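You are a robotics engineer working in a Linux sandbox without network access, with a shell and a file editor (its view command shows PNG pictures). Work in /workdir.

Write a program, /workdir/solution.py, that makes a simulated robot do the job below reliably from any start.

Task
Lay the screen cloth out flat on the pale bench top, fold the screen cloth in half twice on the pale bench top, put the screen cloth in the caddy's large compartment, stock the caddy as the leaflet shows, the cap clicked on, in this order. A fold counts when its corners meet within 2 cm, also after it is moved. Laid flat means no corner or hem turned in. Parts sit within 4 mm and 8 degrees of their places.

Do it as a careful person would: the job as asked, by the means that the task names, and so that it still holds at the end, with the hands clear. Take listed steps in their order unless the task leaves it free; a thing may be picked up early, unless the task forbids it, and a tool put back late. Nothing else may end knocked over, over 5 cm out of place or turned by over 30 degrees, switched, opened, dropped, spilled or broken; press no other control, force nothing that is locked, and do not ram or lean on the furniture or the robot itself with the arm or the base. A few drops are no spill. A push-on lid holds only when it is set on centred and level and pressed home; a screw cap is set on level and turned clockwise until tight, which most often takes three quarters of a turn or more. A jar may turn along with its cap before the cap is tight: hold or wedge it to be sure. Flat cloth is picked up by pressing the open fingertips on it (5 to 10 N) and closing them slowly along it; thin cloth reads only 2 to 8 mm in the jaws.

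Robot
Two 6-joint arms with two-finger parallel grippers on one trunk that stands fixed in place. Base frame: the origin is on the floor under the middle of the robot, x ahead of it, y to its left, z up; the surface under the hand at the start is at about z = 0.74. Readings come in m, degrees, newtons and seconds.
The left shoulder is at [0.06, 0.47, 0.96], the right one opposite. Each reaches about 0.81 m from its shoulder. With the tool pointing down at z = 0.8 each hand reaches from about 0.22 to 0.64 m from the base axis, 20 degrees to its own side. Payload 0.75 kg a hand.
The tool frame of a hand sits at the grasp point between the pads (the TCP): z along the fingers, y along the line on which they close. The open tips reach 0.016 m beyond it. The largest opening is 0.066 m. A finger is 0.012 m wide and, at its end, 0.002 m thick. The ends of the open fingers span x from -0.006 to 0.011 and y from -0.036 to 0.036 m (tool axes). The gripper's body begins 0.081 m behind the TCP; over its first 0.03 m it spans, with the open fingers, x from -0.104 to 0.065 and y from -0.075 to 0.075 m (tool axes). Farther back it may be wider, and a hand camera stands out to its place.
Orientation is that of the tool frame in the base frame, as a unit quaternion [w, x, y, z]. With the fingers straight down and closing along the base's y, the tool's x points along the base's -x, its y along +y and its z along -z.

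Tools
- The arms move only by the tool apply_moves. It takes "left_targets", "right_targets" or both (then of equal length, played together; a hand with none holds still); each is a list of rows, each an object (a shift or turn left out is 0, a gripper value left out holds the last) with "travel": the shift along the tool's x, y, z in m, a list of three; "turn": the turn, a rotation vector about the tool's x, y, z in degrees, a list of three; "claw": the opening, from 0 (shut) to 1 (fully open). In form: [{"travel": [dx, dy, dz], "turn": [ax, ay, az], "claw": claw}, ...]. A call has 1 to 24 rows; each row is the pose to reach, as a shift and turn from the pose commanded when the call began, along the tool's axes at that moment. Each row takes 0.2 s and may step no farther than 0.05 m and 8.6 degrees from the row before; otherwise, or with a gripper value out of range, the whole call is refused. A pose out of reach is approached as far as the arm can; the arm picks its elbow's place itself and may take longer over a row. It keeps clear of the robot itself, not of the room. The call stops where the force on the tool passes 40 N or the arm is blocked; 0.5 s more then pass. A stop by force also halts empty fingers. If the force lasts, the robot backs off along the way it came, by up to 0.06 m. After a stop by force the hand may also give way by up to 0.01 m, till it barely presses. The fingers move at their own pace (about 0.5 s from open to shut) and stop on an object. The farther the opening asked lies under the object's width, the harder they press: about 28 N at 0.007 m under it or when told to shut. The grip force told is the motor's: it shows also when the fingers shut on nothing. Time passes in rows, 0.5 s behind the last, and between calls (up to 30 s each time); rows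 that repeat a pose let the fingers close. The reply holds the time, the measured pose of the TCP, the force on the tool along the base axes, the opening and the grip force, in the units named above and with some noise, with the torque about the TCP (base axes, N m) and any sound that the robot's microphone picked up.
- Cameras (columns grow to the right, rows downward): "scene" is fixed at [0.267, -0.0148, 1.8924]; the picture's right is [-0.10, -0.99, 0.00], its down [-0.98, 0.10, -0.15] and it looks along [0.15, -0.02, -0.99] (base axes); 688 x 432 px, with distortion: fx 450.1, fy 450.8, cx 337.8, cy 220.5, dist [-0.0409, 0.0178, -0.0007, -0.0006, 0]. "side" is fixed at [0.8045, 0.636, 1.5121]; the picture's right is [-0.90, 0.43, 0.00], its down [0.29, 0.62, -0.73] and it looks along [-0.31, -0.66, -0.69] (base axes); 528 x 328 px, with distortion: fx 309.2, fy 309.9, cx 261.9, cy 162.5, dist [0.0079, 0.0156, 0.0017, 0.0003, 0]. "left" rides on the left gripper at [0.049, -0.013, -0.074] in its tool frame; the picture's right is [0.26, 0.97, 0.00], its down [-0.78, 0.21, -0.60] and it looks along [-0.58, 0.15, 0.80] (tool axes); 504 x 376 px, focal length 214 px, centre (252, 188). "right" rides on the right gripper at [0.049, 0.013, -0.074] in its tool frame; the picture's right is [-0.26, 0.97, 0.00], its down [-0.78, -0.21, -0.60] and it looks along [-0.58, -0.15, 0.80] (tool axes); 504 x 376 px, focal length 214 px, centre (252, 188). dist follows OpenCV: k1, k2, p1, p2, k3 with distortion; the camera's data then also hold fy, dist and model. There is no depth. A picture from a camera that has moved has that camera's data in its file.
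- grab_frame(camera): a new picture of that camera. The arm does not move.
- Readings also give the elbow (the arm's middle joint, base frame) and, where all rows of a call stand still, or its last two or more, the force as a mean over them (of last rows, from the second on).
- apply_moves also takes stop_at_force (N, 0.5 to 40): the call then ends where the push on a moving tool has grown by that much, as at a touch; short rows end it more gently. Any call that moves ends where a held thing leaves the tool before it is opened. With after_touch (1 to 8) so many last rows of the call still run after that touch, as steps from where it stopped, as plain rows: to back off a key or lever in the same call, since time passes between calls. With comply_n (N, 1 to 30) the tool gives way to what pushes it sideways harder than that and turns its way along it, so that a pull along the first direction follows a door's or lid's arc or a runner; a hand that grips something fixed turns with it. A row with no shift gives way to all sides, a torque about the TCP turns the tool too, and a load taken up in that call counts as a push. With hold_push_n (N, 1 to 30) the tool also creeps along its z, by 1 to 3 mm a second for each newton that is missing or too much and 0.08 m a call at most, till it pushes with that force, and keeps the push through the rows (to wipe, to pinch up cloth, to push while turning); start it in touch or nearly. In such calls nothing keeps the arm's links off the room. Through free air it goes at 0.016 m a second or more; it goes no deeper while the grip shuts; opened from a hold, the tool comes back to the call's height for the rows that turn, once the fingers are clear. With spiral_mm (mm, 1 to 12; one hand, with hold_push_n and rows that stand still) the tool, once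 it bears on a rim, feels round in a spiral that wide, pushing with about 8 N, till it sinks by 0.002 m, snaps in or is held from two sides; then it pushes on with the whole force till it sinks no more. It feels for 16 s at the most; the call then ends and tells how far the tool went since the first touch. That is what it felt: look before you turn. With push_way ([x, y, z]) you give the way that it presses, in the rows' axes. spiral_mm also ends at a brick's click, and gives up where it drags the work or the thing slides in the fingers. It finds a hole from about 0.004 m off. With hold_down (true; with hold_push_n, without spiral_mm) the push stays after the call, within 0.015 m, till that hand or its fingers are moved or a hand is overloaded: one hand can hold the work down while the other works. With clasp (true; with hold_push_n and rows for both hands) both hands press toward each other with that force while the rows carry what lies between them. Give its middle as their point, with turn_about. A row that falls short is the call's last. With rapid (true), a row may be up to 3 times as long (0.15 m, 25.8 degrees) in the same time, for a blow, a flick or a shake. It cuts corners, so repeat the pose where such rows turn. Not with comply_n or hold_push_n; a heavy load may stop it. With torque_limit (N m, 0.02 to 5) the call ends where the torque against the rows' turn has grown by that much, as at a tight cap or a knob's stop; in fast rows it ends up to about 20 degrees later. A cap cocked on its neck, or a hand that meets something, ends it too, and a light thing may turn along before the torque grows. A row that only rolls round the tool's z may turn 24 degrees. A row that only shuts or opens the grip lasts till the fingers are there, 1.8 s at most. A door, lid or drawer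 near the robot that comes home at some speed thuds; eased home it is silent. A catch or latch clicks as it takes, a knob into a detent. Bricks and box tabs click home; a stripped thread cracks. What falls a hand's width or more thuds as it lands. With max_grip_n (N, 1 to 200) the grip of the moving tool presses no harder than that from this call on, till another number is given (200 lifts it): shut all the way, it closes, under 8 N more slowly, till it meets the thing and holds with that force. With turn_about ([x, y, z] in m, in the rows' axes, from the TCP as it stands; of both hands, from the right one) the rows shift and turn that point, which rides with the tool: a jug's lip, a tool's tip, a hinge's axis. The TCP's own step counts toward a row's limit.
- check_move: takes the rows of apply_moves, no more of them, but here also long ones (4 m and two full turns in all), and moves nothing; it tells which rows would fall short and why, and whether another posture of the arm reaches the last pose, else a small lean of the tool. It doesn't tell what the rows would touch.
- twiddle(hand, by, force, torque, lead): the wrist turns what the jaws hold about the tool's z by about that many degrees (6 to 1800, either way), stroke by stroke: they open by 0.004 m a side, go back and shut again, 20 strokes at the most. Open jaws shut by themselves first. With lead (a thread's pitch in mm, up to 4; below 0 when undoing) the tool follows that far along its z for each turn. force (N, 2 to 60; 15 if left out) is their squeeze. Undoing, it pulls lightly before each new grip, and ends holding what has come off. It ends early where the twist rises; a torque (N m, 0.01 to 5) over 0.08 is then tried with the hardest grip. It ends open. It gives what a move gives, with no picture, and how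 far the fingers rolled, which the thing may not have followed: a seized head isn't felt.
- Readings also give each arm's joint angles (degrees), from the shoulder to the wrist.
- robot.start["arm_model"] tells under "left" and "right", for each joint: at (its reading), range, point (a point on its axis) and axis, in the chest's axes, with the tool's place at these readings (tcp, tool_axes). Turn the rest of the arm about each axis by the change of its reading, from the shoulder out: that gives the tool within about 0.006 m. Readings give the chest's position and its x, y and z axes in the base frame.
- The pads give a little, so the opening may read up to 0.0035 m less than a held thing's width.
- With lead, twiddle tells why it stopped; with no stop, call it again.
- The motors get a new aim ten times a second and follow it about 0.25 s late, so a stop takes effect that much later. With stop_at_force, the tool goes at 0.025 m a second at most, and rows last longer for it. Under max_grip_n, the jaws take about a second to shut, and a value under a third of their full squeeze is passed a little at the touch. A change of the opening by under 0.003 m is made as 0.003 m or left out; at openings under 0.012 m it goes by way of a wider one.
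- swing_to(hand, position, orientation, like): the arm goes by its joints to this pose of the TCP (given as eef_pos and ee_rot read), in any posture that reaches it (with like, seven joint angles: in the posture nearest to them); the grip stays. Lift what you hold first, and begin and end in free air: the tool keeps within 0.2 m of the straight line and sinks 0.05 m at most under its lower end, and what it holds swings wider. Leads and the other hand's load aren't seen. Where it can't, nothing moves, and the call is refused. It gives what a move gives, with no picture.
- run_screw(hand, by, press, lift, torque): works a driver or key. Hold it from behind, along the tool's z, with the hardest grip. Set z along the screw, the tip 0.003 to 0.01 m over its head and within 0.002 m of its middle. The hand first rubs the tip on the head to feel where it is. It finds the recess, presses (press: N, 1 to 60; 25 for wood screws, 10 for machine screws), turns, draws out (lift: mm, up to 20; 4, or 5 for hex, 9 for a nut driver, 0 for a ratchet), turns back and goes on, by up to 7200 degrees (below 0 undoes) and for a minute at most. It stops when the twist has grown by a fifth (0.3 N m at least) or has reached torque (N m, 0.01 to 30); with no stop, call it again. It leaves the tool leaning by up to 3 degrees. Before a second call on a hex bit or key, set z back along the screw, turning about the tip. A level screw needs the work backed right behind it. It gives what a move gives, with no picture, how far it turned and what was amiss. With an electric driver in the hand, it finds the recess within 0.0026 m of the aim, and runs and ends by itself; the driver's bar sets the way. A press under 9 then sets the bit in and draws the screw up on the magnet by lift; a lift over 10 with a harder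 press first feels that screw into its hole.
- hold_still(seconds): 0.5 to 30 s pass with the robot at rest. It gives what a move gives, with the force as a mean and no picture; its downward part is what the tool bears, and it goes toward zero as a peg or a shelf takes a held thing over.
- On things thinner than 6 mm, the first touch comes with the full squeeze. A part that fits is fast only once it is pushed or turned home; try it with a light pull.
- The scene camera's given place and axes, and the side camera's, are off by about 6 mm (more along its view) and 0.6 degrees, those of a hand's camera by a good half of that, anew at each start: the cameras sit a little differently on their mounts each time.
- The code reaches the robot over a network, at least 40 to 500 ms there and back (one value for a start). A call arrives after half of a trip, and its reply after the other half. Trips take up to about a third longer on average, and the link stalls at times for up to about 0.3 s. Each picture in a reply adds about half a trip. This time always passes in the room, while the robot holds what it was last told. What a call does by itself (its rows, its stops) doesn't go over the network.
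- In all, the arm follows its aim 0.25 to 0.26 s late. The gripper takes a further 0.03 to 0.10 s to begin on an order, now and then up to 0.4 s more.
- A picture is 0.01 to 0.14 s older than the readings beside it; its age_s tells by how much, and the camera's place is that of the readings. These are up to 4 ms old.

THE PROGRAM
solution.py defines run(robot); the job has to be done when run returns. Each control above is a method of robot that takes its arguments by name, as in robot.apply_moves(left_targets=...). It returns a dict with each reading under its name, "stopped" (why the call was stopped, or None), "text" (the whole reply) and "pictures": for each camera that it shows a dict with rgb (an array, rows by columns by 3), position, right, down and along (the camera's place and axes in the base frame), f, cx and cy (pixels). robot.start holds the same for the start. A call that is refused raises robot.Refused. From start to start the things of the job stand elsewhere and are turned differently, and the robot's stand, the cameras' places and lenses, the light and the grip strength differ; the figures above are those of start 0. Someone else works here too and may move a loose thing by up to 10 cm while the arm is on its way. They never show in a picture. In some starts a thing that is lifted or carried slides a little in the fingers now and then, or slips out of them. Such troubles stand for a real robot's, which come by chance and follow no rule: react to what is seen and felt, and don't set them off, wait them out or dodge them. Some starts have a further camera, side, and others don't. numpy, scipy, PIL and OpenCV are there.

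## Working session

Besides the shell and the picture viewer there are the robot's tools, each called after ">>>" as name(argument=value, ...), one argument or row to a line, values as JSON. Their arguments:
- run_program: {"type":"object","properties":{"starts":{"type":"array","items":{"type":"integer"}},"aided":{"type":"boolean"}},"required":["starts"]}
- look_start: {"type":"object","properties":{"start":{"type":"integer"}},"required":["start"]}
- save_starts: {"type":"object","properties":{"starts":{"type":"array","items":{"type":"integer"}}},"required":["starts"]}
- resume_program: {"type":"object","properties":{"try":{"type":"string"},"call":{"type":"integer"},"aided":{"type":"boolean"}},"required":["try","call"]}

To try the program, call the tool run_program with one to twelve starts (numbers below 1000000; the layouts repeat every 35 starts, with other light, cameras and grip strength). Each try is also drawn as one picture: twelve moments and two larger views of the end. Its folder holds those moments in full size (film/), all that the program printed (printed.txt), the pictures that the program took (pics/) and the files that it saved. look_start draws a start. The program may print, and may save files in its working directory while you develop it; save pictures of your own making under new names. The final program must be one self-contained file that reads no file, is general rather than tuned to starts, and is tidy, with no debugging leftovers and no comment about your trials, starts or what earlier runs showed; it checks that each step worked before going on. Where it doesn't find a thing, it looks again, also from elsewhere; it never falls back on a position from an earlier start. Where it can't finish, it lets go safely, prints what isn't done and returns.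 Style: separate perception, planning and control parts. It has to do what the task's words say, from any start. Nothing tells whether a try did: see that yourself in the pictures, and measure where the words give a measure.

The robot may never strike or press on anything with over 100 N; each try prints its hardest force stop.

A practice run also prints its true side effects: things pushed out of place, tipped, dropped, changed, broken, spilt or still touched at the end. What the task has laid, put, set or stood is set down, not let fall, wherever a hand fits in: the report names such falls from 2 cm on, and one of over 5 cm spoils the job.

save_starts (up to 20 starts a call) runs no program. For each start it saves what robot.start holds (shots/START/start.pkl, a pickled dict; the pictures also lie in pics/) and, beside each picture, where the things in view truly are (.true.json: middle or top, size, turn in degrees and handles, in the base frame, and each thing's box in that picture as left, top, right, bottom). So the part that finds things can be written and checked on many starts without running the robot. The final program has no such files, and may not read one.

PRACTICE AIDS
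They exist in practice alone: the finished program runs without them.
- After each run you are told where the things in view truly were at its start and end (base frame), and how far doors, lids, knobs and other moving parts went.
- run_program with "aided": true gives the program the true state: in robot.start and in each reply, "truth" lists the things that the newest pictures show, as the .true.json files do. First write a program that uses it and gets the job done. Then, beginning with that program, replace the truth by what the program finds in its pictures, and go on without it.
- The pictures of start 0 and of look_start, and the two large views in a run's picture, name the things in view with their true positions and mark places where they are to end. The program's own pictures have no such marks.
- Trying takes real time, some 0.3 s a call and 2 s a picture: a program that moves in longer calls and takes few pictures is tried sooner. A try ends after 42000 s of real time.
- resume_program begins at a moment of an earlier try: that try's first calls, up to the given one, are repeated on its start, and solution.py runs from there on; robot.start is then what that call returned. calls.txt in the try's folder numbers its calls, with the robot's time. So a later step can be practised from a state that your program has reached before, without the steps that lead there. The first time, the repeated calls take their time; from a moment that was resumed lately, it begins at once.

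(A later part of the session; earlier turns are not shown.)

```bash
cd /workdir/dev; cat > ../src/23_things_view.py <<'EOF'


# ======================================================================================
# Perception: rigid things, found by drawing them into the picture where they fit best
# ======================================================================================

PALETTE = {     # tints, as tints() gives them
    "wood": [(0, 0, 0), (0.01, 0.02, -0.3)],
    "cloth": [(0.02, 0.5, -0.05), (0.04, 0.55, -0.5)],
    "tray": [(-0.34, -0.09, -0.1), (-0.3, -0.05, -0.7)],
    "grey": [(-0.15, -0.31, -0.4), (-0.17, -0.34, -1.0)],
    "white": [(-0.11, -0.24, 0.15), (-0.1, -0.2, -0.12)],
    "blue": [(-0.45, -0.42, -0.45), (-0.7, -0.52, -0.15), (-0.42, -0.45, 0.0)],
    "green": [(-0.6, 0.2, -0.12), (-0.45, 0.13, -0.05), (-0.55, 0.17, -0.6)],
    "red": [(0.88, -0.08, -1.0), (0.65, -0.08, -0.8)],
    "orange": [(0.12, 0.25, -0.5)],
    "dark": [(0.02, -0.12, -0.8), (0.0, -0.15, -1.4)]}
TINT_WEIGHTS = np.array([1.0, 1.0, 0.3], np.float32)
CIRCLE = np.array([direction(angle) for angle in range(0, 360, 15)])


def colour_match(view, colour):
    """From 1 where a pixel has this colour to -1 where it has another; 0 where the fingers are in the way."""
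    if "distances" not in view.cache:
        tint = tints(view).astype(np.float32)
        view.cache["distances"] = {name: np.min([length((tint - np.float32(shade)) * TINT_WEIGHTS) for shade in shades], 0)
                                   for name, shades in PALETTE.items()}
    if colour not in view.cache:
        distances = view.cache["distances"]
        other = np.min([distance for name, distance in distances.items() if name != colour], 0)
        match = np.clip(2 * (other - distances[colour]) / (other + distances[colour] + 1e-6), -1, 1)
        view.cache[colour] = np.where(view.hidden, 0, match).astype(np.float32)
    return view.cache[colour]


def finger_mask(view, mount, opening):
    """The pixels that a hand's own fingers cover."""
    mask = np.zeros(view.rgb.shape[:2], np.uint8)
    for sign in (-1, 1):
        points = [[x, sign * y, 0.0148 - rise] for rise in (0, 0.03, 0.07)
                  for x in (-0.0011 - 0.18 * rise, 0.0087 + 0.21 * rise) for y in (opening / 2, opening / 2 + 0.0021 + 0.41 * rise)]
        cv2.fillConvexPoly(mask, cv2.convexHull(view.project(np.array(points), mount).astype(np.int32)), 1)
    return grow(mask, 3)


def drawing(view, pieces, zoom):
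    """Convex pieces (points, colour) as the camera would see them: their numbers from 1 on, and the top left pixel."""
    outlines = [view.project(points).clip(-60, max(view.rgb.shape) + 60) for points, _ in pieces]
    low, high = np.floor(np.vstack(outlines).min(0)) - 1, np.vstack(outlines).max(0) + 2
    labels = np.zeros(((high - low)[::-1] * zoom).astype(int), np.uint8)
    for i in np.argsort([-length(points.mean(0) - view.pose.place) for points, _ in pieces]):
        cv2.fillConvexPoly(labels, cv2.convexHull(((outlines[i] - low) * zoom * 16).astype(np.int32)), int(i) + 1, 8, 4)
    return labels, low


def agreement(view, pieces):
    """How many more pixels speak for the pieces than against them, and how many they cover."""
    size = np.ptp(view.project(np.vstack([points for points, _ in pieces])), axis=0).max()
    zoom = float(np.clip(200 / (size + 1), 0.4, 4).round(1))
    labels, low = drawing(view, pieces, zoom)
    window = np.array([[1 / zoom, 0, low[0]], [0, 1 / zoom, low[1]]])
    total = covered = 0.0
    for i, (_, colour) in enumerate(pieces):
        if colour:
            match = cv2.warpAffine(colour_match(view, colour), window, labels.shape[::-1],
                                   flags=cv2.INTER_LINEAR | cv2.WARP_INVERSE_MAP)[labels == i + 1]
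            total, covered = total + match.sum(), covered + np.count_nonzero(match)
    return total / zoom ** 2, covered / zoom ** 2


def climb(score, start, steps):
    """The values near start for which the score is highest."""
    start, steps = np.array(start, float), np.array(steps, float)
    for scale in (1.0, 0.4):
        simplex = scale * np.vstack([np.zeros(len(start)), np.eye(len(start))])
        start = start + steps * minimize(lambda x: -score(start + steps * x), simplex[0], method="Nelder-Mead",
                                         options={"initial_simplex": simplex, "xatol": 0.04, "fatol": np.inf}).x
    return start


@dataclass(frozen=True)
class Part:
    """A part that is round about its axis. Bands are (height, radius, height, radius) in mm, and a colour."""
    name: str
    bands: tuple
    telltale: int                 # the band whose colour gives it away
    grip_height: float
    grip_width: float
    leans: tuple = (0, 45)        # between which angles to its axis the fingers may come

    @property
    def height(self):
        return self.bands[-1][2] / 1000

    @property
    def profile(self):
        return np.array([band[:4] for band in self.bands]).reshape(-1, 2) / 1000


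BOTTLE = Part("screen cleaner", ((0, 17, 20, 18, None), (20, 18, 77, 18, "blue"), (77, 18, 88, 17, "white"),
                                 (88, 11, 103, 11, "white"), (103, 7, 118, 7, "white")), 1, 0.064, 0.036)
CAP = Part("pump cap", ((0, 13.5, 31, 13.5, "blue"),), 0, 0.022, 0.027)
BRUSH = Part("dusting brush", ((0, 8, 14, 8, None), (14, 8, 62, 8, "orange"), (62, 8.5, 80, 8.5, None),
                               (80, 8, 100, 12, "dark"), (100, 12, 112, 8, "dark")), 4, 0.06, 0.016, (38, 50))
TUBE = Part("swab tube", ((0, 13, 33, 13, "white"), (33, 13, 70, 13, "green"), (70, 13, 76, 13, None),
                          (76, 13.5, 90, 13.5, "green")), 3, 0.07, 0.027)
BULB = Part("air bulb", ((0, 14.5, 20, 14.5, "red"), (20, 15, 34, 22, "red"), (34, 22, 46, 25, "red"), (46, 25, 62, 20, "red"),
                         (62, 20, 77, 7, "red"), (77, 5, 122, 2, "dark")), 3, 0.048, 0.05)
PARTS = (BOTTLE, CAP, BRUSH, TUBE, BULB)


@dataclass
class Sighting:
    """Where a part is. The score tells which share of its picture bears that out, less the share against."""
    part: Part
    foot: np.ndarray
    axis: np.ndarray
    score: float = 0.0

    def at(self, height):
        return self.foot + np.multiply.outer(height, self.axis)

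    @property
    def middle(self):
        return self.at(self.part.height / 2)

    @property
    def tilt(self):
        return float(np.degrees(np.arccos(np.clip(self.axis[2], -1, 1))))

    def pieces(self):
        across = unit(np.cross(self.axis, [0.31, 0.83, 0.47]))
        circle = CIRCLE @ np.array([across, np.cross(self.axis, across)])
        rings = [self.at(height) + radius * circle for height, radius in self.part.profile]
        return [(np.vstack(rings[2 * i:2 * i + 2]), band[4]) for i, band in enumerate(self.part.bands)]

    def scored(self, view):
        total, covered = agreement(view, self.pieces())
        self.score = total / max(covered, 30)
        return self


def resting(part, middle, floor, bearing=0.0, tilt=0.0):
    """A part with its middle over a place and its lowest point on the floor."""
    axis = rot_z(bearing) @ rot_y(tilt) @ UP
    lowest = (part.profile @ [axis[2], -length(axis[:2])]).min()
    return Sighting(part, at_height(middle[:2] - axis[:2] * part.height / 2, floor - lowest), axis)


def fit_resting(view, guess, floor):
    part, lying = guess.part, guess.tilt > 45
    start = [*guess.middle[:2], heading(guess.axis), guess.tilt][:4 if lying else 2]
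    place = lambda x: resting(part, x[:2], floor, *np.clip(x[2:], [-720, 65], [720, 115]) if lying else ())
    return place(climb(lambda x: agreement(view, place(x).pieces())[0], start, [0.004, 0.004, 10, 5][:len(start)])).scored(view)


def find_part(view, part, floor_at):
    """The best fit of a part, standing or lying, wherever floor_at gives a floor for it; None if there is none."""
    low, _, high, radius, colour = part.bands[part.telltale]
    level, guesses = (low + high) / 2000, []
    least = 0.5 * (radius / 1000 * view.focal[0] / (view.pose.place[2] - BENCH_Z)) ** 2
    count, _, stats, centres = cv2.connectedComponentsWithStats((colour_match(view, colour) > 0.2).astype(np.uint8))
    for pixel in centres[1:][(stats[1:, cv2.CC_STAT_AREA] > least) & (stats[1:, cv2.CC_STAT_AREA] < 400 * least)]:
        for bearing, tilt in [(0, 0)] + [(bearing, 90) for bearing in range(0, 360, 30)]:
            trial = resting(part, np.zeros(2), BENCH_Z, bearing, tilt).at(level)
            middle = (view.on_plane(pixel, trial[2]) - trial)[:2]
            if floor_at(middle):
                guess = resting(part, middle, floor_at(middle), bearing, tilt)
                guesses.append((agreement(view, guess.pieces())[0], guess))
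    guesses = [guess for _, guess in sorted(guesses, key=lambda item: -item[0])]
    best = [guess for guess in guesses if guess.tilt < 45][:3] + [guess for guess in guesses if guess.tilt > 45][:2]
    fits = [fit_resting(view, guess, floor_at(guess.middle)) for guess in best]
    merit = lambda fit: agreement(view, fit.pieces())[0] * fit.score * (1.0 if fit.tilt < 45 else 0.75)
    return max([fit for fit in fits if fit.score > 0.1], key=merit, default=None)


def hide(view, sighting, margin=2):
    """The same picture with a part's pixels taken out of account."""
    labels, low = drawing(view, sighting.pieces(), 1)
    covered = cv2.warpAffine(labels, np.c_[np.eye(2), low], view.rgb.shape[1::-1], flags=cv2.INTER_NEAREST) > 0
    return view.without(grow(covered, margin))


def find_parts(view, floor_at, parts=PARTS):
    """Sightings by part. What one part explains is not used for the next, for the cap is as blue as the label."""
    found = {}
    for part in parts:
        sighting = find_part(view, part, floor_at)
        if sighting:
            found[part] = sighting
            view = hide(view, sighting)
    return found


def fit_box(view, box, colour):
    """A box on the bench, moved and turned to where its colour is."""
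    moved = lambda x: replace(box, middle=x[:2], yaw=x[2])
    pieces = lambda x: [(moved(x).corners(), colour)]
    best = climb(lambda x: agreement(view, pieces(x))[0], [*box.middle, box.yaw], [0.008, 0.008, 3])
    total, covered = agreement(view, pieces(best))
    return moved(best), total / max(covered, 1)


def find_box(view, box, colour, floor_at):
    """The best fit of a box of known size anywhere on the bench; None if there is none."""
    grid, fits = Grid(np.array([0.15, -0.8]), np.array([0.8, 0.6]), 0.004), []
    match = remap(colour_match(view, colour), grid.pixels(view, box.top)) * (floor_at(grid.xy) > 0)
    for patch in blobs(shrink(grow(match > 0.1, 3), 5), smallest=box.half[0] * box.half[1] / grid.cell ** 2)[:2]:
        middle, _, angle = cv2.minAreaRect(grid.xy[patch].astype(np.float32))
        fits += [fit_box(view, replace(box, middle=np.array(middle), yaw=wrap(angle, 90) + turn), colour) for turn in (0, 90)]
    box, score = max(fits, key=lambda fit: fit[1], default=(None, 0.0))
    return box if score > 0.15 else None


def find_bench_corner(view):
    """The near left corner of the bench top."""
    grid = Grid(np.array([0.05, -0.4]), np.array([0.7, 0.75]), 0.002)
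    wood = remap(wood_mask(view), grid.pixels(view))
    edge = lambda shares: int(np.cumsum(shares - 0.3).argmax())
    front = edge(wood[:, grid.xy[0, :, 1] < 0.3].mean(1))
    left = grid.shape[1] - 1 - edge(wood[:front].mean(0)[::-1])
    return grid.xy[front, left]
EOF
python3 - <<'EOF'
import re
p='/workdir/src/00_head.py'; s=open(p).read()
s=s.replace('import itertools\nfrom dataclasses import dataclass, field','import copy\nimport itertools\nfrom dataclasses import dataclass, field, replace').replace('brentq, least_squares','brentq, least_squares, minimize'); open(p,'w').write(s)
p='/workdir/src/10_geometry.py'; s=open(p).read()
s=s.replace('''        self.joints = None
        self.cache = {}
''','''        self.hidden = np.zeros(self.rgb.shape[:2], bool)
        self.joints = None
        self.cache = {}

    def without(self, mask):
        """The same picture with more of its pixels hidden."""
        view = copy.copy(self)
        view.hidden = self.hidden | mask
        view.cache = {key: self.cache[key] for key in ("tints", "distances") if key in self.cache}
        return view
''')
q='/workdir/src/30_plan_base.py'; t=open(q).read()
i=t.index('@dataclass\nclass Solid'); j=t.index('def clearance')
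solid=t[i:j]; t=t[:i]+t[j:]; open(q,'w').write(t)
solid=solid.rstrip()+'''

    def place(self, local):
        return self.middle[:2] + np.asarray(local) @ rot_z(self.yaw)[:2, :2].T

    def corners(self):
        return np.array([at_height(self.place(np.multiply(signs, self.half)), z)
                         for signs in itertools.product((-1, 1), repeat=2) for z in (BENCH_Z, self.top)])


'''
s=s.replace('def forward(side, joints):',solid+'def forward(side, joints):'); open(p,'w').write(s)
EOF
python3 build.py; sed -i 's/v.tag=d.get/v.hidden=np.zeros(v.rgb.shape[:2],bool); v.tag=d.get/; s/v.side=d.get(.side.); return v/v.side=d.get("side")\n    if v.side: v.hidden=finger_mask(v,Pose(CAMERA_PLACE[v.side],CAMERA_AXES[v.side]),0.066)\n    return v/' data.py
cat > m3.py <<'EOF'
from data import *
import time
def floor_fn(corner,tray):
    def f(p):
        p=np.asarray(p)[...,:2]; o=p-corner
        ok=(o[...,0]>0)&(o[...,0]<0.45)&(o[...,1]<0)&(o[...,1]>-1.2)
        return ok*(BENCH_Z+(0.004*(tray.beside(p)<0) if tray else 0))
    return f
def outline(im,v,pieces,k=1,o=(0,0)):
    for P,c in pieces: cv2.polylines(im,[cv2.convexHull(((v.project(P)-o)*k*16).astype(np.int32))],True,(255,0,255),1,cv2.LINE_AA,4)
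if __name__=='__main__':
  for s in STARTS:
    sc,V,T=get(s); t0=time.time(); c=find_bench_corner(sc); b=np.array(T['pale bench top']['top'][:2])+[-0.395,0.62]
    tray=find_box(sc,Solid(None,0.758,0,(0.04,0.125)),'tray',floor_fn(c,None)); cad=find_box(sc,Solid(None,0.776,0,(0.14,0.106)),'grey',floor_fn(c,None))
    r=lambda a:np.round(1000*np.asarray(a)).astype(int).tolist()
    F=floor_fn(c,tray); found=find_parts(sc,F)
    print(s,'bench',r(c-b),'tray',r(tray.middle-T['supplies tray']['centre'][:2]),round(tray.yaw-90-T['supplies tray']['yaw']),'cad',r(cad.middle-T["caddy's large compartment"]['top'][:2]-[0.036,0]),round(cad.yaw,1),'%.1fs'%(time.time()-t0))
    def d(f): return (r(f.middle-T[f.part.name]['centre']) if f.part.name in T else r(f.middle),round(f.tilt),round(float(f.score),2))
    print('   S',*[(p.name[-4:],*d(f)) for p,f in found.items()])
    out=[]
    for v in V[2:]:
        p=[p for p in PARTS if p.name==v.tag][0]; near=lambda q:F(q)*(length(np.asarray(q)[:2]-T[v.tag]['centre'][:2])<0.05); f=find_part(v,p,near); out.append((p.name[-4:],*(d(f) if f else ())))
    print('   H',*out)
EOF
python3 m3.py
```

```text
2 bench [0, 4] tray [4, 1] -1 cad [7, 2] -0.4 2.1s
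   S ('aner', [4, 2, 0], 0, 0.58) (' cap', [4, 2, 0], 0, 0.83) ('tube', [4, 0, 0], 0, 0.5) ('bulb', [4, 1, 0], 0, 0.75)
   H ('bulb', [4, 1, 0], 0, 0.87) ('aner', [5, -1, 0], 0, 0.69) ('rush', [4, -1, 0], 0, 0.48) ('tube', [4, -1, 0], 0, 0.69) (' cap', [4, 0, 0], 0, 0.88)Traceback (most recent call last):
  File "/workdir/dev/m3.py", line 17, in <module>
    print(s,'bench',r(c-b),'tray',r(tray.middle-T['supplies tray']['centre'][:2]),round(tray.yaw-90-T['supplies tray']['yaw']),'cad',r(cad.middle-T["caddy's large compartment"]['top'][:2]-[0.036,0]),round(cad.yaw,1),'%.1fs'%(time.time()-t0))
                                    ^^^^^^^^^^^
AttributeError: 'NoneType' object has no attribute 'middle'
```

```bash
cd /workdir/dev; cat >> data.py <<'EOF'
COL={'wood':(200,170,120),'cloth':(255,255,0),'tray':(0,200,170),'grey':(110,110,130),'white':(255,255,255),'blue':(0,60,255),'green':(0,255,0),'red':(255,0,0),'orange':(255,128,0),'dark':(40,0,0)}
def classes(v):
    colour_match(v,'wood'); D=v.cache['distances']; w=copy.copy(v); w.rgb=np.array([COL[k] for k in D],np.uint8)[np.argmin(list(D.values()),0)]; return w
EOF
python3 - <<'EOF'
from data import *
ims=[]
for s in STARTS:
    sc,V,T=get(s); ims.append(crop(classes(sc),np.array(T["supplies tray"]['centre'])+[0.1,-0.2,0],150,1.2))
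    t=tints(sc); q=sc.project(np.array(T['dusting brush']['centre'])+[0,0,0.05]).round().astype(int); q2=sc.project(np.array(T['supplies tray']['centre'])+[-0.02,0.04,0]).round().astype(int)
    print(s,t[q[1],q[0]].round(2),t[q2[1],q2[0]].round(2),wood_colour(sc.rgb).round(2))
sheet(ims,4,'a',STARTS)
EOF
```

```text
2 [-0.   -0.13 -0.43] [-0.35 -0.1  -0.01] [0.12 0.29 5.25]
6 [ 0.01 -0.17 -0.31] [-0.29 -0.14  0.18] [0.04 0.31 4.95]
8 [ 0.   -0.11 -0.43] [-0.34 -0.09  0.02] [0.14 0.29 5.2 ]
13 [ 0.04 -0.16 -0.38] [-0.28 -0.14 -0.07] [0.04 0.33 4.81]
19 [-0.02 -0.11 -0.49] [-0.09 -0.04 -0.85] [0.13 0.25 5.11]
21 [ 0.02 -0.11 -0.5 ] [-0.33 -0.1  -0.02] [0.14 0.31 5.18]
27 [-0.05 -0.12 -0.49] [-0.36 -0.09  0.05] [0.21 0.29 5.01]
31 [ 0.07 -0.16 -0.34] [-0.27 -0.13  0.1 ] [0.08 0.4  4.96]
```

View /workdir/view/a.png

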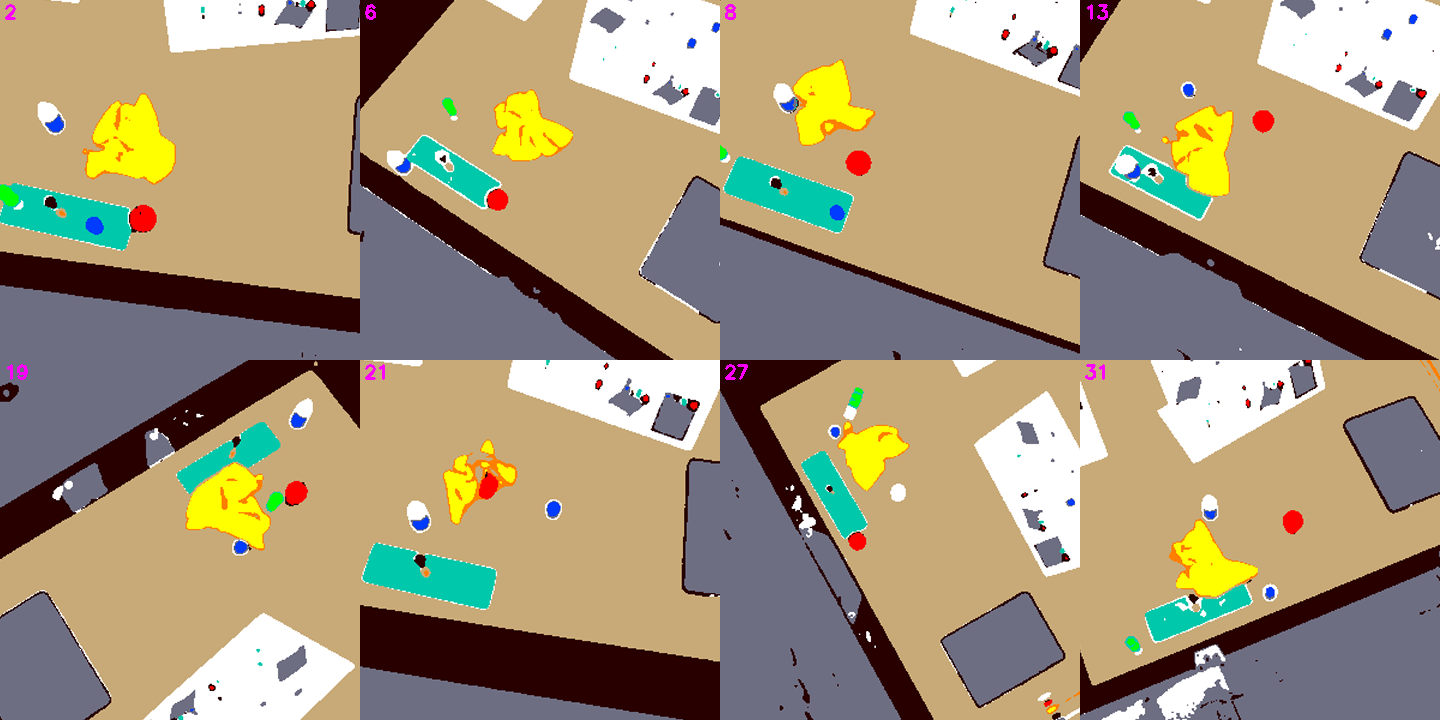

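```bash
cd /workdir/dev; python3 - <<'EOF'
p='/workdir/src/23_things_view.py'; s=open(p).read()
s=s.replace('"tray": [(-0.34, -0.09, -0.1), (-0.3, -0.05, -0.7)]','"tray": [(-0.35, -0.09, -0.1), (-0.28, -0.13, 0.05), (-0.3, -0.05, -0.7)]')
s=s.replace('"dark": [(0.02, -0.12, -0.8), (0.0, -0.15, -1.4)]','"dark": [(0.02, -0.14, -0.42), (0.02, -0.12, -0.8), (0.0, -0.15, -1.4)]')
s=s.replace('"cloth": [(0.02, 0.5, -0.05), (0.04, 0.55, -0.5)]','"cloth": [(0.02, 0.5, -0.05), (0.02, 0.3, -0.05), (0.04, 0.55, -0.5)]')
s=s.replace('    telltale: int                 # the band whose colour gives it away','    telltales: tuple              # the bands whose colours give it away')
s=s.replace('"white")), 1, 0.064','"white")), (1, 3), 0.064').replace('"blue"),), 0, 0.022','"blue"),), (0,), 0.022').replace('"dark")), 4, 0.06','"dark")), (1, 4), 0.06').replace('"green")), 3, 0.07','"green")), (3,), 0.07').replace('"dark")), 3, 0.048','"dark")), (3,), 0.048')
i=s.index('def find_part(view'); j=s.index('def hide(')
s=s[:i]+'''def guesses_at(view, part, floor_at):
    """Ways in which a part could stand or lie where one of its telltale colours shows."""
    for low, _, high, radius, colour in (part.bands[i] for i in part.telltales):
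        least = 0.5 * (radius / 1000 * view.focal[0] / (view.pose.place[2] - BENCH_Z)) ** 2
        _, _, stats, centres = cv2.connectedComponentsWithStats((colour_match(view, colour) > 0.2).astype(np.uint8))
        sized = (stats[1:, cv2.CC_STAT_AREA] > least) & (stats[1:, cv2.CC_STAT_AREA] < 400 * least)
        for pixel, bearing in itertools.product(centres[1:][sized], [None, *range(0, 360, 30)]):
            turns = () if bearing is None else (bearing, 90)
            band = resting(part, np.zeros(2), BENCH_Z, *turns).at((low + high) / 2000)
            middle = (view.on_plane(pixel, band[2]) - band)[:2]
            if floor_at(middle):
                yield resting(part, middle, floor_at(middle), *turns)


def find_part(view, part, floor_at):
    """The best fit of a part, standing or lying, wherever floor_at gives a floor for it; None if there is none."""
    guesses = sorted(guesses_at(view, part, floor_at), key=lambda guess: -guess.scored(view).score)
    best = [guess for guess in guesses if guess.tilt < 45][:3] + [guess for guess in guesses if guess.tilt > 45][:3]
    fits = [fit_resting(view, guess, floor_at(guess.middle)) for guess in best]
    merit = lambda fit: agreement(view, fit.pieces())[0] * fit.score * (1.0 if fit.tilt < 45 else 0.75)
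    return max([fit for fit in fits if fit.score > 0.1], key=merit, default=None)


'''+s[j:]
open(p,'w').write(s)
EOF
python3 build.py; cat > m4.py <<'EOF'
from m3 import *
# refine band geometry on hand views
for part in PARTS:
    D=[]
    for s in STARTS:
        sc,V,T=get(s)
        for v in V[2:]:
            if v.tag==part.name and T[v.tag].get('tilt',0)<10:
                g=Sighting(part,np.array([*T[v.tag]['centre'][:2],T[v.tag]['foot_top_z'][0]]),UP); f=fit_resting(v,g,g.foot[2])
                if f.score>0.3: D.append((v,f))
    B=np.array([b[:4] for b in part.bands],float); cols=[b[4] for b in part.bands]
    mk=lambda B:replace(part,bands=tuple((*b,c) for b,c in zip(B.tolist(),cols)))
    tot=lambda B:sum(agreement(v,Sighting(mk(B),f.foot,UP).pieces())[0] for v,f in D)
    moves=[]
    for i in range(len(B)):
        if cols[i]:
            for k in (1,3): m=np.zeros_like(B); m[i,k]=0.5; moves.append(m)
        if i<len(B)-1: m=np.zeros_like(B); m[i,2]=m[i+1,0]=1; moves.append(m)
    best=tot(B)
    for it in range(5):
        for m in moves:
            for sg in (1,-1):
                t=tot(B+sg*m)
                if t>best: best=t; B=B+sg*m; break
        D=[(v,fit_resting(v,Sighting(mk(B),f.foot,UP),f.foot[2])) for v,f in D]; best=tot(B)
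    print(part.name,B.tolist(),np.round([f.score for v,f in D],2))
EOF
python3 m4.py; python3 m3.py
```

```text
screen cleaner [[0.0, 17.0, 22.0, 18.0], [22.0, 17.0, 77.0, 16.5], [77.0, 18.5, 88.0, 16.5], [88.0, 11.0, 103.0, 11.0], [103.0, 8.0, 118.0, 5.0]] [0.8  0.83 0.75 0.87 0.92 0.81 0.86 0.78]
pump cap [[0.0, 11.0, 31.0, 13.0]] [0.97 0.88 0.85 0.86 0.64 0.9  0.58]
dusting brush [[0.0, 8.0, 12.0, 8.0], [12.0, 6.0, 64.0, 6.0], [64.0, 8.5, 79.0, 8.5], [79.0, 6.5, 103.0, 9.5], [103.0, 10.5, 112.0, 7.0]] [0.68 0.88 0.77 0.81 0.85 0.64 0.88 0.85]
swab tube [[0.0, 12.0, 33.0, 10.5], [33.0, 13.0, 71.0, 11.5], [71.0, 13.0, 78.0, 13.0], [78.0, 13.0, 90.0, 12.5]] [0.8  0.81 0.66 0.77 0.8  0.77 0.81]
air bulb [[0.0, 15.0, 20.0, 14.5], [20.0, 15.0, 33.0, 23.0], [33.0, 22.5, 46.0, 25.0], [46.0, 25.0, 62.0, 20.5], [62.0, 20.0, 78.0, 7.0], [78.0, 4.5, 122.0, 1.0]] [0.9  0.91 0.94 0.95 0.94 0.89 0.91]
2 bench [0, 4] tray [3, 2] 0 cad [8, 4] -0.3 2.9s
   S ('aner', [4, 2, 0], 0, 0.58) (' cap', [4, 2, 0], 0, 0.82) ('rush', [3, 1, 0], 0, 0.15) ('tube', [4, 1, 0], 0, 0.43) ('bulb', [4, 1, 0], 0, 0.75)
   H ('bulb', [4, 1, 0], 0, 0.87) ('aner', [5, -1, 0], 0, 0.69) ('rush', [4, -1, 0], 0, 0.45) ('tube', [4, -1, 0], 0, 0.67) (' cap', [4, 0, 0], 0, 0.87)Traceback (most recent call last):
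  File "/workdir/dev/m3.py", line 17, in <module>
    print(s,'bench',r(c-b),'tray',r(tray.middle-T['supplies tray']['centre'][:2]),round(tray.yaw-90-T['supplies tray']['yaw']),'cad',r(cad.middle-T["caddy's large compartment"]['top'][:2]-[0.036,0]),round(cad.yaw,1),'%.1fs'%(time.time()-t0))
                                    ^^^^^^^^^^^
AttributeError: 'NoneType' object has no attribute 'middle'
```

```bash
cd /workdir/dev; python3 - <<'EOF'
from m3 import *
sc,V,T=get(6); c=find_bench_corner(sc); print(c)
box=Solid(None,0.758,0,(0.04,0.125)); F=floor_fn(c,None)
grid=Grid(np.array([0.15, -0.8]), np.array([0.8, 0.6]), 0.004)
match = remap(colour_match(sc,'tray'), grid.pixels(sc, box.top)) * (F(grid.xy) > 0)
print([b.sum() for b in blobs(shrink(grow(match > 0.1, 3), 5))])
print(fit_box(sc,replace(box,middle=np.array([0.33,0.28]),yaw=0),'tray'))
ims=[(wood_mask(get(s)[0])*255).astype(np.uint8)[::2,::2] for s in STARTS]; sheet(ims,4,'a')
EOF
```

```text
[0.254 0.114]
[]
(Solid(middle=array([0.33400033, 0.28415146]), top=0.758, radius=0, half=(0.04, 0.125), yaw=np.float64(-0.5395088520233196)), np.float64(0.5696383918274776))
```

View /workdir/view/a.png

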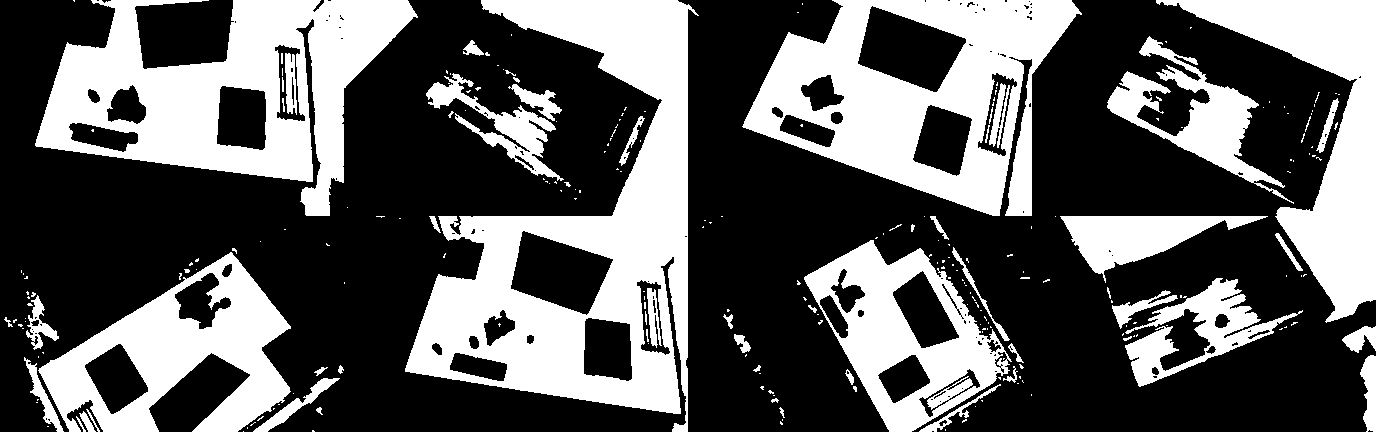

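```bash
cd /workdir/dev; python3 - <<'EOF'
p='/workdir/src/20_percept_base.py'; s=open(p).read()
s=s.replace('''def wood_colour(rgb):
    """The log colour of the bench top: the commonest pale, warm colour in the picture."""
    values = log_colours(rgb, 1.0).reshape(-1, 3)
''','''def wood_colour(view):
    """The log colour of the bench top: the commonest pale, warm colour where the bench has to be."""
    places = view.on_plane(np.dstack(np.indices(view.rgb.shape[:2])[::-1])[::2, ::2])
    values = log_colours(view.rgb, 1.0)[::2, ::2][(abs(places[..., :2] - [0.54, -0.12]) < [0.24, 0.54]).all(-1)]
''').replace('if len(values) < 500:','if len(values) < 300:').replace('wood_colour(view.rgb)','wood_colour(view)')
open(p,'w').write(s)
p='/workdir/src/23_things_view.py'; s=open(p).read()
i=s.index('BOTTLE = Part('); j=s.index('PARTS = (')
s=s[:i]+'''BOTTLE = Part("screen cleaner", ((0, 17.5, 22, 18, None), (22, 17.5, 77, 17.5, "blue"), (77, 18, 88, 16.5, "white"),
                                 (88, 11, 103, 11, "white"), (103, 7, 118, 6, "white")), (1, 3), 0.064, 0.036)
CAP = Part("pump cap", ((0, 12.5, 31, 13.2, "blue"),), (0,), 0.022, 0.027)
BRUSH = Part("dusting brush", ((0, 7.5, 12, 7.5, None), (12, 7, 64, 7, "orange"), (64, 8, 79, 8, None),
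                               (79, 7, 103, 11, "dark"), (103, 11, 112, 7.5, "dark")), (1, 4), 0.058, 0.016, (38, 50))
TUBE = Part("swab tube", ((0, 12.5, 33, 12, "white"), (33, 13, 71, 12.5, "green"), (71, 13, 78, 13, None),
                          (78, 13.3, 90, 13, "green")), (3,), 0.07, 0.027)
BULB = Part("air bulb", ((0, 15, 20, 14.5, "red"), (20, 15, 33, 22.5, "red"), (33, 22.5, 46, 25, "red"),
                         (46, 25, 62, 20.5, "red"), (62, 20.5, 78, 7, "red"), (78, 5, 122, 1.5, "dark")), (3,), 0.048, 0.05)
'''+s[j:]
open(p,'w').write(s)
EOF
grep -n "wood_colour" ../src/*.py; python3 build.py; python3 m3.py
```

```text
../src/20_percept_base.py:37:def wood_colour(view):
../src/20_percept_base.py:53:        view.cache["tints"] = log_colours(view.rgb, 0.8) - wood_colour(view)
2 bench [0, 4] tray [4, 1] 0 cad [9, 0] -0.4 2.9s
   S ('aner', [4, 2, 0], 0, 0.64) (' cap', [4, 1, 0], 0, 0.87) ('rush', [4, 1, 0], 0, 0.27) ('tube', [4, 1, 0], 0, 0.5) ('bulb', [4, 1, 0], 0, 0.76)
   H ('bulb', [4, 1, 0], 0, 0.88) ('aner', [5, -1, 0], 0, 0.75) ('rush', [4, 0, 0], 0, 0.64) ('tube', [4, 0, 0], 0, 0.74) (' cap', [4, 0, 0], 0, 0.94)
6 bench [-4, 6] tray [4, 0] -1 cad [3, -2] -0.3 2.6s
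   S ('aner', [6, 2, 0], 0, 0.77) ('tube', [7, 0, 0], 0, 0.52) ('bulb', [4, -2, 0], 0, 0.67)
   H ('aner', [7, -2, 0], 0, 0.81) ('rush', [5, -2, 0], 0, 0.74) ('tube', [7, -2, 0], 0, 0.77) ('bulb', [4, -3, 0], 0, 0.9)
8 bench [-2, 2] tray [2, -3] 0 cad [5, 1] -0.8 2.8s
   S ('aner', [2, 0, 0], 0, 0.44) (' cap', [2, -2, 0], 0, 0.25) ('rush', [1, -2, 0], 0, 0.2) ('tube', [2, -2, 0], 0, 0.43) ('bulb', [1, -1, 0], 0, 0.73)
   H ('bulb', [3, 0, 0], 0, 0.93) (' cap', [2, -1, 0], 0, 0.83) ('aner', [3, -3, 0], 0, 0.7) ('rush', [2, -1, 0], 0, 0.67) ('tube', [3, -2, 0], 0, 0.56)
13 bench [-8, 8] tray [-6, 4] 0 cad [3, 8] 0.1 2.8s
   S ('aner', [-5, 4, 0], 0, 0.69) (' cap', [-3, 7, 0], 0, 0.42) ('rush', [-4, 71, -37], 78, 0.36) ('tube', [-5, 5, 0], 0, 0.47) ('bulb', [-3, 5, 0], 0, 0.7)
   H ('bulb', [0, 1, 0], 0, 0.93) ('aner', [-4, 1, 0], 0, 0.84) ('rush', [-4, 3, 0], 0, 0.66) ('tube', [-5, 3, 0], 0, 0.72) (' cap', [-5, 5, 0], 0, 0.71)
19 bench [-6, 8] tray [1, 3] 0 cad [2, 5] 0.4 2.8s
   S ('aner', [-1, 5, 0], 0, 0.58) (' cap', [0, 4, 0], 0, 0.34) ('tube', [2, 3, 0], 0, 0.28) ('bulb', [0, 3, 0], 0, 0.68)
   H (' cap', [1, 2, 0], 0, 0.75) ('aner', [1, 2, 0], 0, 0.9) ('rush', [1, 2, 0], 0, 0.74) ('tube', [2, 2, 0], 0, 0.76) ('bulb', [1, 2, 0], 0, 0.93)
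21 bench [-6, 2] tray [-2, -2] 180 cad [5, 0] 0.2 3.0s
   S ('aner', [1, 1, 0], 0, 0.67) (' cap', [0, 0, 0], 0, 0.48) ('rush', [0, 0, 0], 0, 0.37) ('tube', [0, 0, 0], 0, 0.6) ('bulb', [-3, -2, 0], 0, 0.25)
   H (' cap', [-1, 1, 0], 0, 0.51) ('aner', [0, -2, 0], 0, 0.76) ('rush', [-2, -2, 0], 0, 0.51) ('tube', [-1, -1, 0], 0, 0.7) ('bulb',)
27 bench [-2, 8] tray [2, 3] 1 cad [3, 5] 2.2 2.5s
   S ('aner', [0, 2, 0], 0, 0.72) (' cap', [2, 3, 0], 0, 0.24) ('rush', [229, -797, -4], 0, 0.12) ('tube', [0, 0, 9], 102, 0.56) ('bulb', [2, 2, 0], 0, 0.68)
   H ('bulb', [3, 3, 0], 0, 0.87) ('aner', [3, 1, 0], 0, 0.81) ('rush', [1, 0, 0], 0, 0.74) ('tube', [-2, 2, 5], 96, 0.7) (' cap', [1, 1, 0], 0, 0.77)
31 bench [-6, 6] tray [-2, 2] -1 cad [3, -1] 2.0 2.6s
   S ('aner', [1, 0, 0], 0, 0.57) (' cap', [1, 0, 0], 0, 0.3) ('rush', [0, 2, 0], 0, 0.12) ('tube', [0, 1, 0], 0, 0.25) ('bulb', [1, 0, 0], 0, 0.72)
   H ('bulb', [0, 2, 0], 0, 0.89) (' cap', [1, 4, 0], 0, 0.45) ('aner', [1, -1, 0], 0, 0.74) ('rush', [0, 0, 0], 0, 0.7) ('tube', [1, 0, 0], 0, 0.76)
```

```bash
cd /workdir/dev; python3 - <<'EOF'
p='/workdir/src/23_things_view.py'; s=open(p).read()
s=s.replace('(-0.42, -0.45, 0.0)]','(-0.42, -0.45, 0.0), (-0.3, -0.39, 0.1)]')
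s=s.replace('''    leans: tuple = (0, 45)        # between which angles to its axis the fingers may come
''','''    lying_tilt: float = 90.0
    least_lean: float = 0.0       # the fingers must come at this angle to its axis, or more
''').replace('0.058, 0.016, (38, 50))','0.058, 0.016, 88, 38)').replace('(3,), 0.048, 0.05)','(3,), 0.048, 0.05, 78)')
i=s.index('def resting('); j=s.index('def guesses_at')
s=s[:i]+'''def resting(part, middle, floor, bearing=None):
    """A part with its middle over a place: standing, or lying with its top towards the bearing."""
    axis = UP if bearing is None else rot_z(bearing) @ rot_y(part.lying_tilt) @ UP
    lowest = (part.profile @ [axis[2], -length(axis[:2])]).min()
    return Sighting(part, at_height(middle[:2] - axis[:2] * part.height / 2, floor - lowest), axis)


def fit_resting(view, guess, floor):
    count = 2 if guess.standing else 3
    place = lambda x: resting(guess.part, x[:2], floor, *x[2:])
    best = climb(lambda x: agreement(view, place(x).pieces())[0], [*guess.middle[:2], heading(guess.axis)][:count],
                 [0.004, 0.004, 10][:count])
    return place(best).scored(view)


def fit_held(view, guess, hand):
    """A part between the pads: it can only have slid, or turned about the line on which they close."""
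    def moved(x):
        turn = turn_matrix(hand.axes[:, 1] * np.radians(x[3]))
        return Sighting(guess.part, hand.point(x[:3]) + turn @ (guess.foot - hand.place), turn @ guess.axis)

    steps = np.array([0.003, 0.001, 0.004, 3])
    covered = agreement(view, guess.pieces())[1]
    score = lambda x: agreement(view, moved(x).pieces())[0] / max(covered, 1) - 0.002 * np.log1p((x / steps) ** 2).sum()
    starts = [np.r_[-slide * guess.axis @ hand.axes, turn] for slide in (0, 0.007, 0.014) for turn in (0, -12, 12)]
    return moved(climb(score, max(starts, key=score), steps)).scored(view)


'''+s[j:]
s=s.replace('''            turns = () if bearing is None else (bearing, 90)
            band = resting(part, np.zeros(2), BENCH_Z, *turns).at''','''            band = resting(part, np.zeros(2), BENCH_Z, bearing).at''').replace('floor_at(middle), *turns)','floor_at(middle), bearing)')
s=s.replace('if guess.tilt < 45][:3] + [guess for guess in guesses if guess.tilt > 45][:3]','if guess.standing][:3] + [guess for guess in guesses if not guess.standing][:3]').replace('1.0 if fit.tilt < 45 else 0.75','1.0 if fit.standing else 0.75')
s=s.replace('''    def tilt(self):
        return float(np.degrees(np.arccos(np.clip(self.axis[2], -1, 1))))
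''','''    def tilt(self):
        return float(np.degrees(np.arccos(np.clip(self.axis[2], -1, 1))))

    @property
    def standing(self):
        return self.tilt < 45

    def carried(self, start, goal):
        """Where the part gets to as the hand that holds it goes from one pose to another."""
        return Sighting(self.part, goal.point(start.local(self.foot)), goal.axes @ start.axes.T @ self.axis)

    def balls(self):
        heights = np.linspace(0, self.part.height, 9)
        radii = np.interp(heights, *self.part.profile.T)
        return np.c_[self.at(np.clip(heights, radii, np.maximum(self.part.height - radii, radii))), radii]

    def solids(self):
        if self.standing:
            return [Solid(self.foot[:2], self.at(high / 1000)[2], max(near, far) / 1000) for _, near, high, far, _ in self.part.bands]
        radius = self.part.profile[:, 1].max()
        return [Solid(self.middle[:2], self.middle[2] + radius, radius, (self.part.height / 2, 0), heading(self.axis))]
''')
s=s.replace('''def find_parts(view, floor_at, parts=PARTS):''','''def find_parts(view, floor_at, parts, least):''').replace('''        if sighting:
            found[part]''','''        if sighting and sighting.score > least:
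            found[part]''')
open(p,'w').write(s)
EOF
cat > ../src/24_bench.py <<'EOF'


# ======================================================================================
# Perception: the caddy's sockets, and what is known of the bench
# ======================================================================================

BENCH_WIDTH = 1.24
LINING = 0.004                    # the floors of the tray and the caddy lie this high above the bench
TRAY = Solid(np.zeros(2), BENCH_Z + 0.018, half=(0.04, 0.125))
CADDY = Solid(np.zeros(2), BENCH_Z + 0.036, half=(0.14, 0.106))
COMPARTMENT = Solid(np.array([-0.036, 0.0]), BENCH_Z + LINING, half=(0.1, 0.101))
SOCKETS = {     # from left to right as the leaflet has them: place in the caddy, height and radius of the rim
    BOTTLE: ((0.104, 0.077), 0.037, 0.0203), BRUSH: ((0.104, 0.0297), 0.037, 0.0106),
    TUBE: ((0.104, -0.013), 0.037, 0.0155), BULB: ((0.104, -0.0695), 0.028, 0.0173)}
CAP_SEAT = 0.089                  # the height on the bottle of the cap's lower edge when it is on


def rim_points(caddy, part, wider=0.0):
    place, height, radius = SOCKETS[part]
    circle = np.array([direction(angle) for angle in range(0, 360, 8)])
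    return np.c_[caddy.place(place) + (radius + wider) * circle, np.full(len(circle), BENCH_Z + height)]


def rim_in_view(view, caddy, part):
    """Which points of a socket's rim the picture shows."""
    pixels = view.project(rim_points(caddy, part))
    return view.inside(pixels, 3) & (sample(view.hidden, pixels) == 0)


def fit_sockets(view, caddy, part, empty):
    """The caddy moved to where the empty sockets' rims shine, one of them best; and how clearly that one shows."""
    shade = np.log(blur(view.rgb.mean(2), 0.6) + 4)
    moved = lambda x: replace(caddy, middle=caddy.middle + x)

    def shine(box, which):
        inner, rim, outer = (sample(shade, view.project(rim_points(box, which, wider))) for wider in (-0.0022, 0, 0.0022))
        ridge = np.minimum(rim - inner, rim - outer) + rim - (inner + outer) / 2
        return (ridge.clip(-0.2, 0.5) * rim_in_view(view, box, which)).mean()

    everywhere = itertools.product(np.arange(-0.015, 0.0151, 0.0015), repeat=2)
    rough = max(everywhere, key=lambda x: sum(shine(moved(x), which) for which in empty))
    best = moved(climb(lambda x: shine(moved(x), part), rough, [0.001, 0.001]))
    return best, shine(best, part)


class Bench:
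    """What is known of the bench top and the things on it."""

    def __init__(self, scene):
        self.corner = find_bench_corner(scene)
        self.tray = self.caddy = self.cloth = None
        self.loose, self.seated = {}, []
        self.update(scene)
        if self.caddy is None or self.tray is None:
            raise Trouble("the caddy and the tray are not both in view")

    def place(self, back, right):
        """The point so far behind the bench's front edge and so far from its left edge."""
        return self.corner + [back, -right]

    def floor_at(self, places):
        """The height on which a part would rest; 0 off the part of the bench that is in use."""
        places = np.asarray(places)[..., :2]
        in_use = (abs(places - self.place(0.23, BENCH_WIDTH / 2)) < [0.23, BENCH_WIDTH / 2]).all(-1)
        lined = sum(box.beside(places) < 0 for box in (self.tray, self.caddy) if box)
        return in_use * (BENCH_Z + LINING * lined)

    def seat(self, part):
        """The part in its place in the caddy."""
        foot = at_height(self.caddy.place(SOCKETS[BOTTLE if part is CAP else part][0]), BENCH_Z + LINING)
        return Sighting(part, foot + (part is CAP) * CAP_SEAT * UP, UP)

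    def without_seated(self, view):
        for part in self.seated:
            view = hide(view, self.seat(part), margin=4)
        return view

    def note_caddy(self, caddy):
        self.caddy = replace(caddy, yaw=wrap(caddy.yaw, 180))

    def update(self, scene):
        """Take in a picture of the scene camera. The slim brush is too faint in it, but its ring is on the tray."""
        tray, caddy = find_box(scene, TRAY, "tray", self.floor_at), find_box(scene, CADDY, "grey", self.floor_at)
        if caddy and (not self.caddy or length(caddy.middle - self.caddy.middle) > 0.012):
            self.note_caddy(caddy)
        if tray and (not self.tray or length(tray.middle - self.tray.middle) > 0.012):
            if not self.tray or BRUSH in self.loose and length(self.loose[BRUSH].foot[:2] - self.tray.middle) < 0.02:
                self.loose[BRUSH] = resting(BRUSH, tray.middle, BENCH_Z + LINING)
            self.tray = tray
        self.cloth = see_cloth(scene, self.floor_at)
        wanted = [part for part in PARTS if part is not BRUSH and part not in self.seated]
        self.loose.update(find_parts(self.without_seated(scene), self.floor_at, wanted, least=0.2))

    def update_from_hand(self, view, part):
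        """Look for a part in a picture of a hand's camera."""
        wanted = [other for other in ([BOTTLE] if part is CAP else []) + [part] if other not in self.seated]
        found = find_parts(self.without_seated(view), self.floor_at, wanted, least=0.38)
        self.loose.update(found)
        return found.get(part)

    def fixtures(self):
        """The wall on the right, the leads, and the leaflet that leans away at the back."""
        back = [Solid(self.place(depth + 0.3, BENCH_WIDTH / 2), BENCH_Z + top, half=(0.3, BENCH_WIDTH / 2))
                for depth, top in ((0.475, 0.07), (0.51, 0.15), (0.55, 0.3))]
        return back + [Solid(self.place(0.3, BENCH_WIDTH + 0.3), 2.0, half=(1.0, 0.3)),
                       Solid(self.place(0.45, 1.15), BENCH_Z + 0.012, half=(0.21, 0.07))]

    def solids(self, without=()):
        sightings = [*self.loose.values(), *map(self.seat, self.seated)]
        return (self.fixtures() + [box for box in (self.tray, self.caddy) if not any(box is other for other in without)]
                + [solid for sighting in sightings if not any(sighting.part is other for other in without)
                   for solid in sighting.solids()])
EOF
cat > ../src/32_plan_parts.py <<'EOF'


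# ======================================================================================
# Planning: taking a part from one place to another
# ======================================================================================

PADS = np.array([TIP[0], 0.0, 0.0])          # midway between the pads, in tool axes
CARRY_Z = BENCH_Z + 0.044                    # a foot at this height passes over the tray and the caddy
BENCH_TOP = Solid(np.zeros(2), BENCH_Z, radius=2.0)


def wide_opening(part):
    return min(part.grip_width + 0.022, FULL_OPENING)


def narrow_opening(part):
    return min(max(part.grip_width + 0.012, 0.03), FULL_OPENING)


def grasp_pose(sighting, yaw, lean):
    """The hand on a part. The lean is that against the part's axis; on a lying part the yaw is 0 or 180."""
    frame = np.eye(3) if sighting.standing else rot_z(heading(sighting.axis)) @ rot_y(sighting.tilt)
    axes = frame @ hand_axes(yaw, lean)
    pose = Pose(sighting.at(sighting.part.grip_height) - axes @ PADS, axes)
    floor = (sighting.balls() @ [0, 0, 1, -1]).min()
    too_low = floor + 0.002 - (pose.tip[2] - 0.005 * abs(axes[2, 0]))
    return pose.shifted(axes[:, 2] * max(too_low, 0) / axes[2, 2])


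def drawn_back(pose, z=SAFE_Z - 0.012):
    """The pose on the fingers' line from which the hand comes in, with its tips above all that stands near."""
    return pose.shifted(pose.axes[:, 2] * max(z - pose.tip[2], 0.04) / min(pose.axes[2, 2], -0.5))


def grasp_cost(errors, pose, opening, solids, cloth):
    """What speaks against a grasp and the way to it; None if it cannot be made."""
    way = [Pose(place, pose.axes) for place in np.linspace(pose.place, drawn_back(pose).place, 5)]
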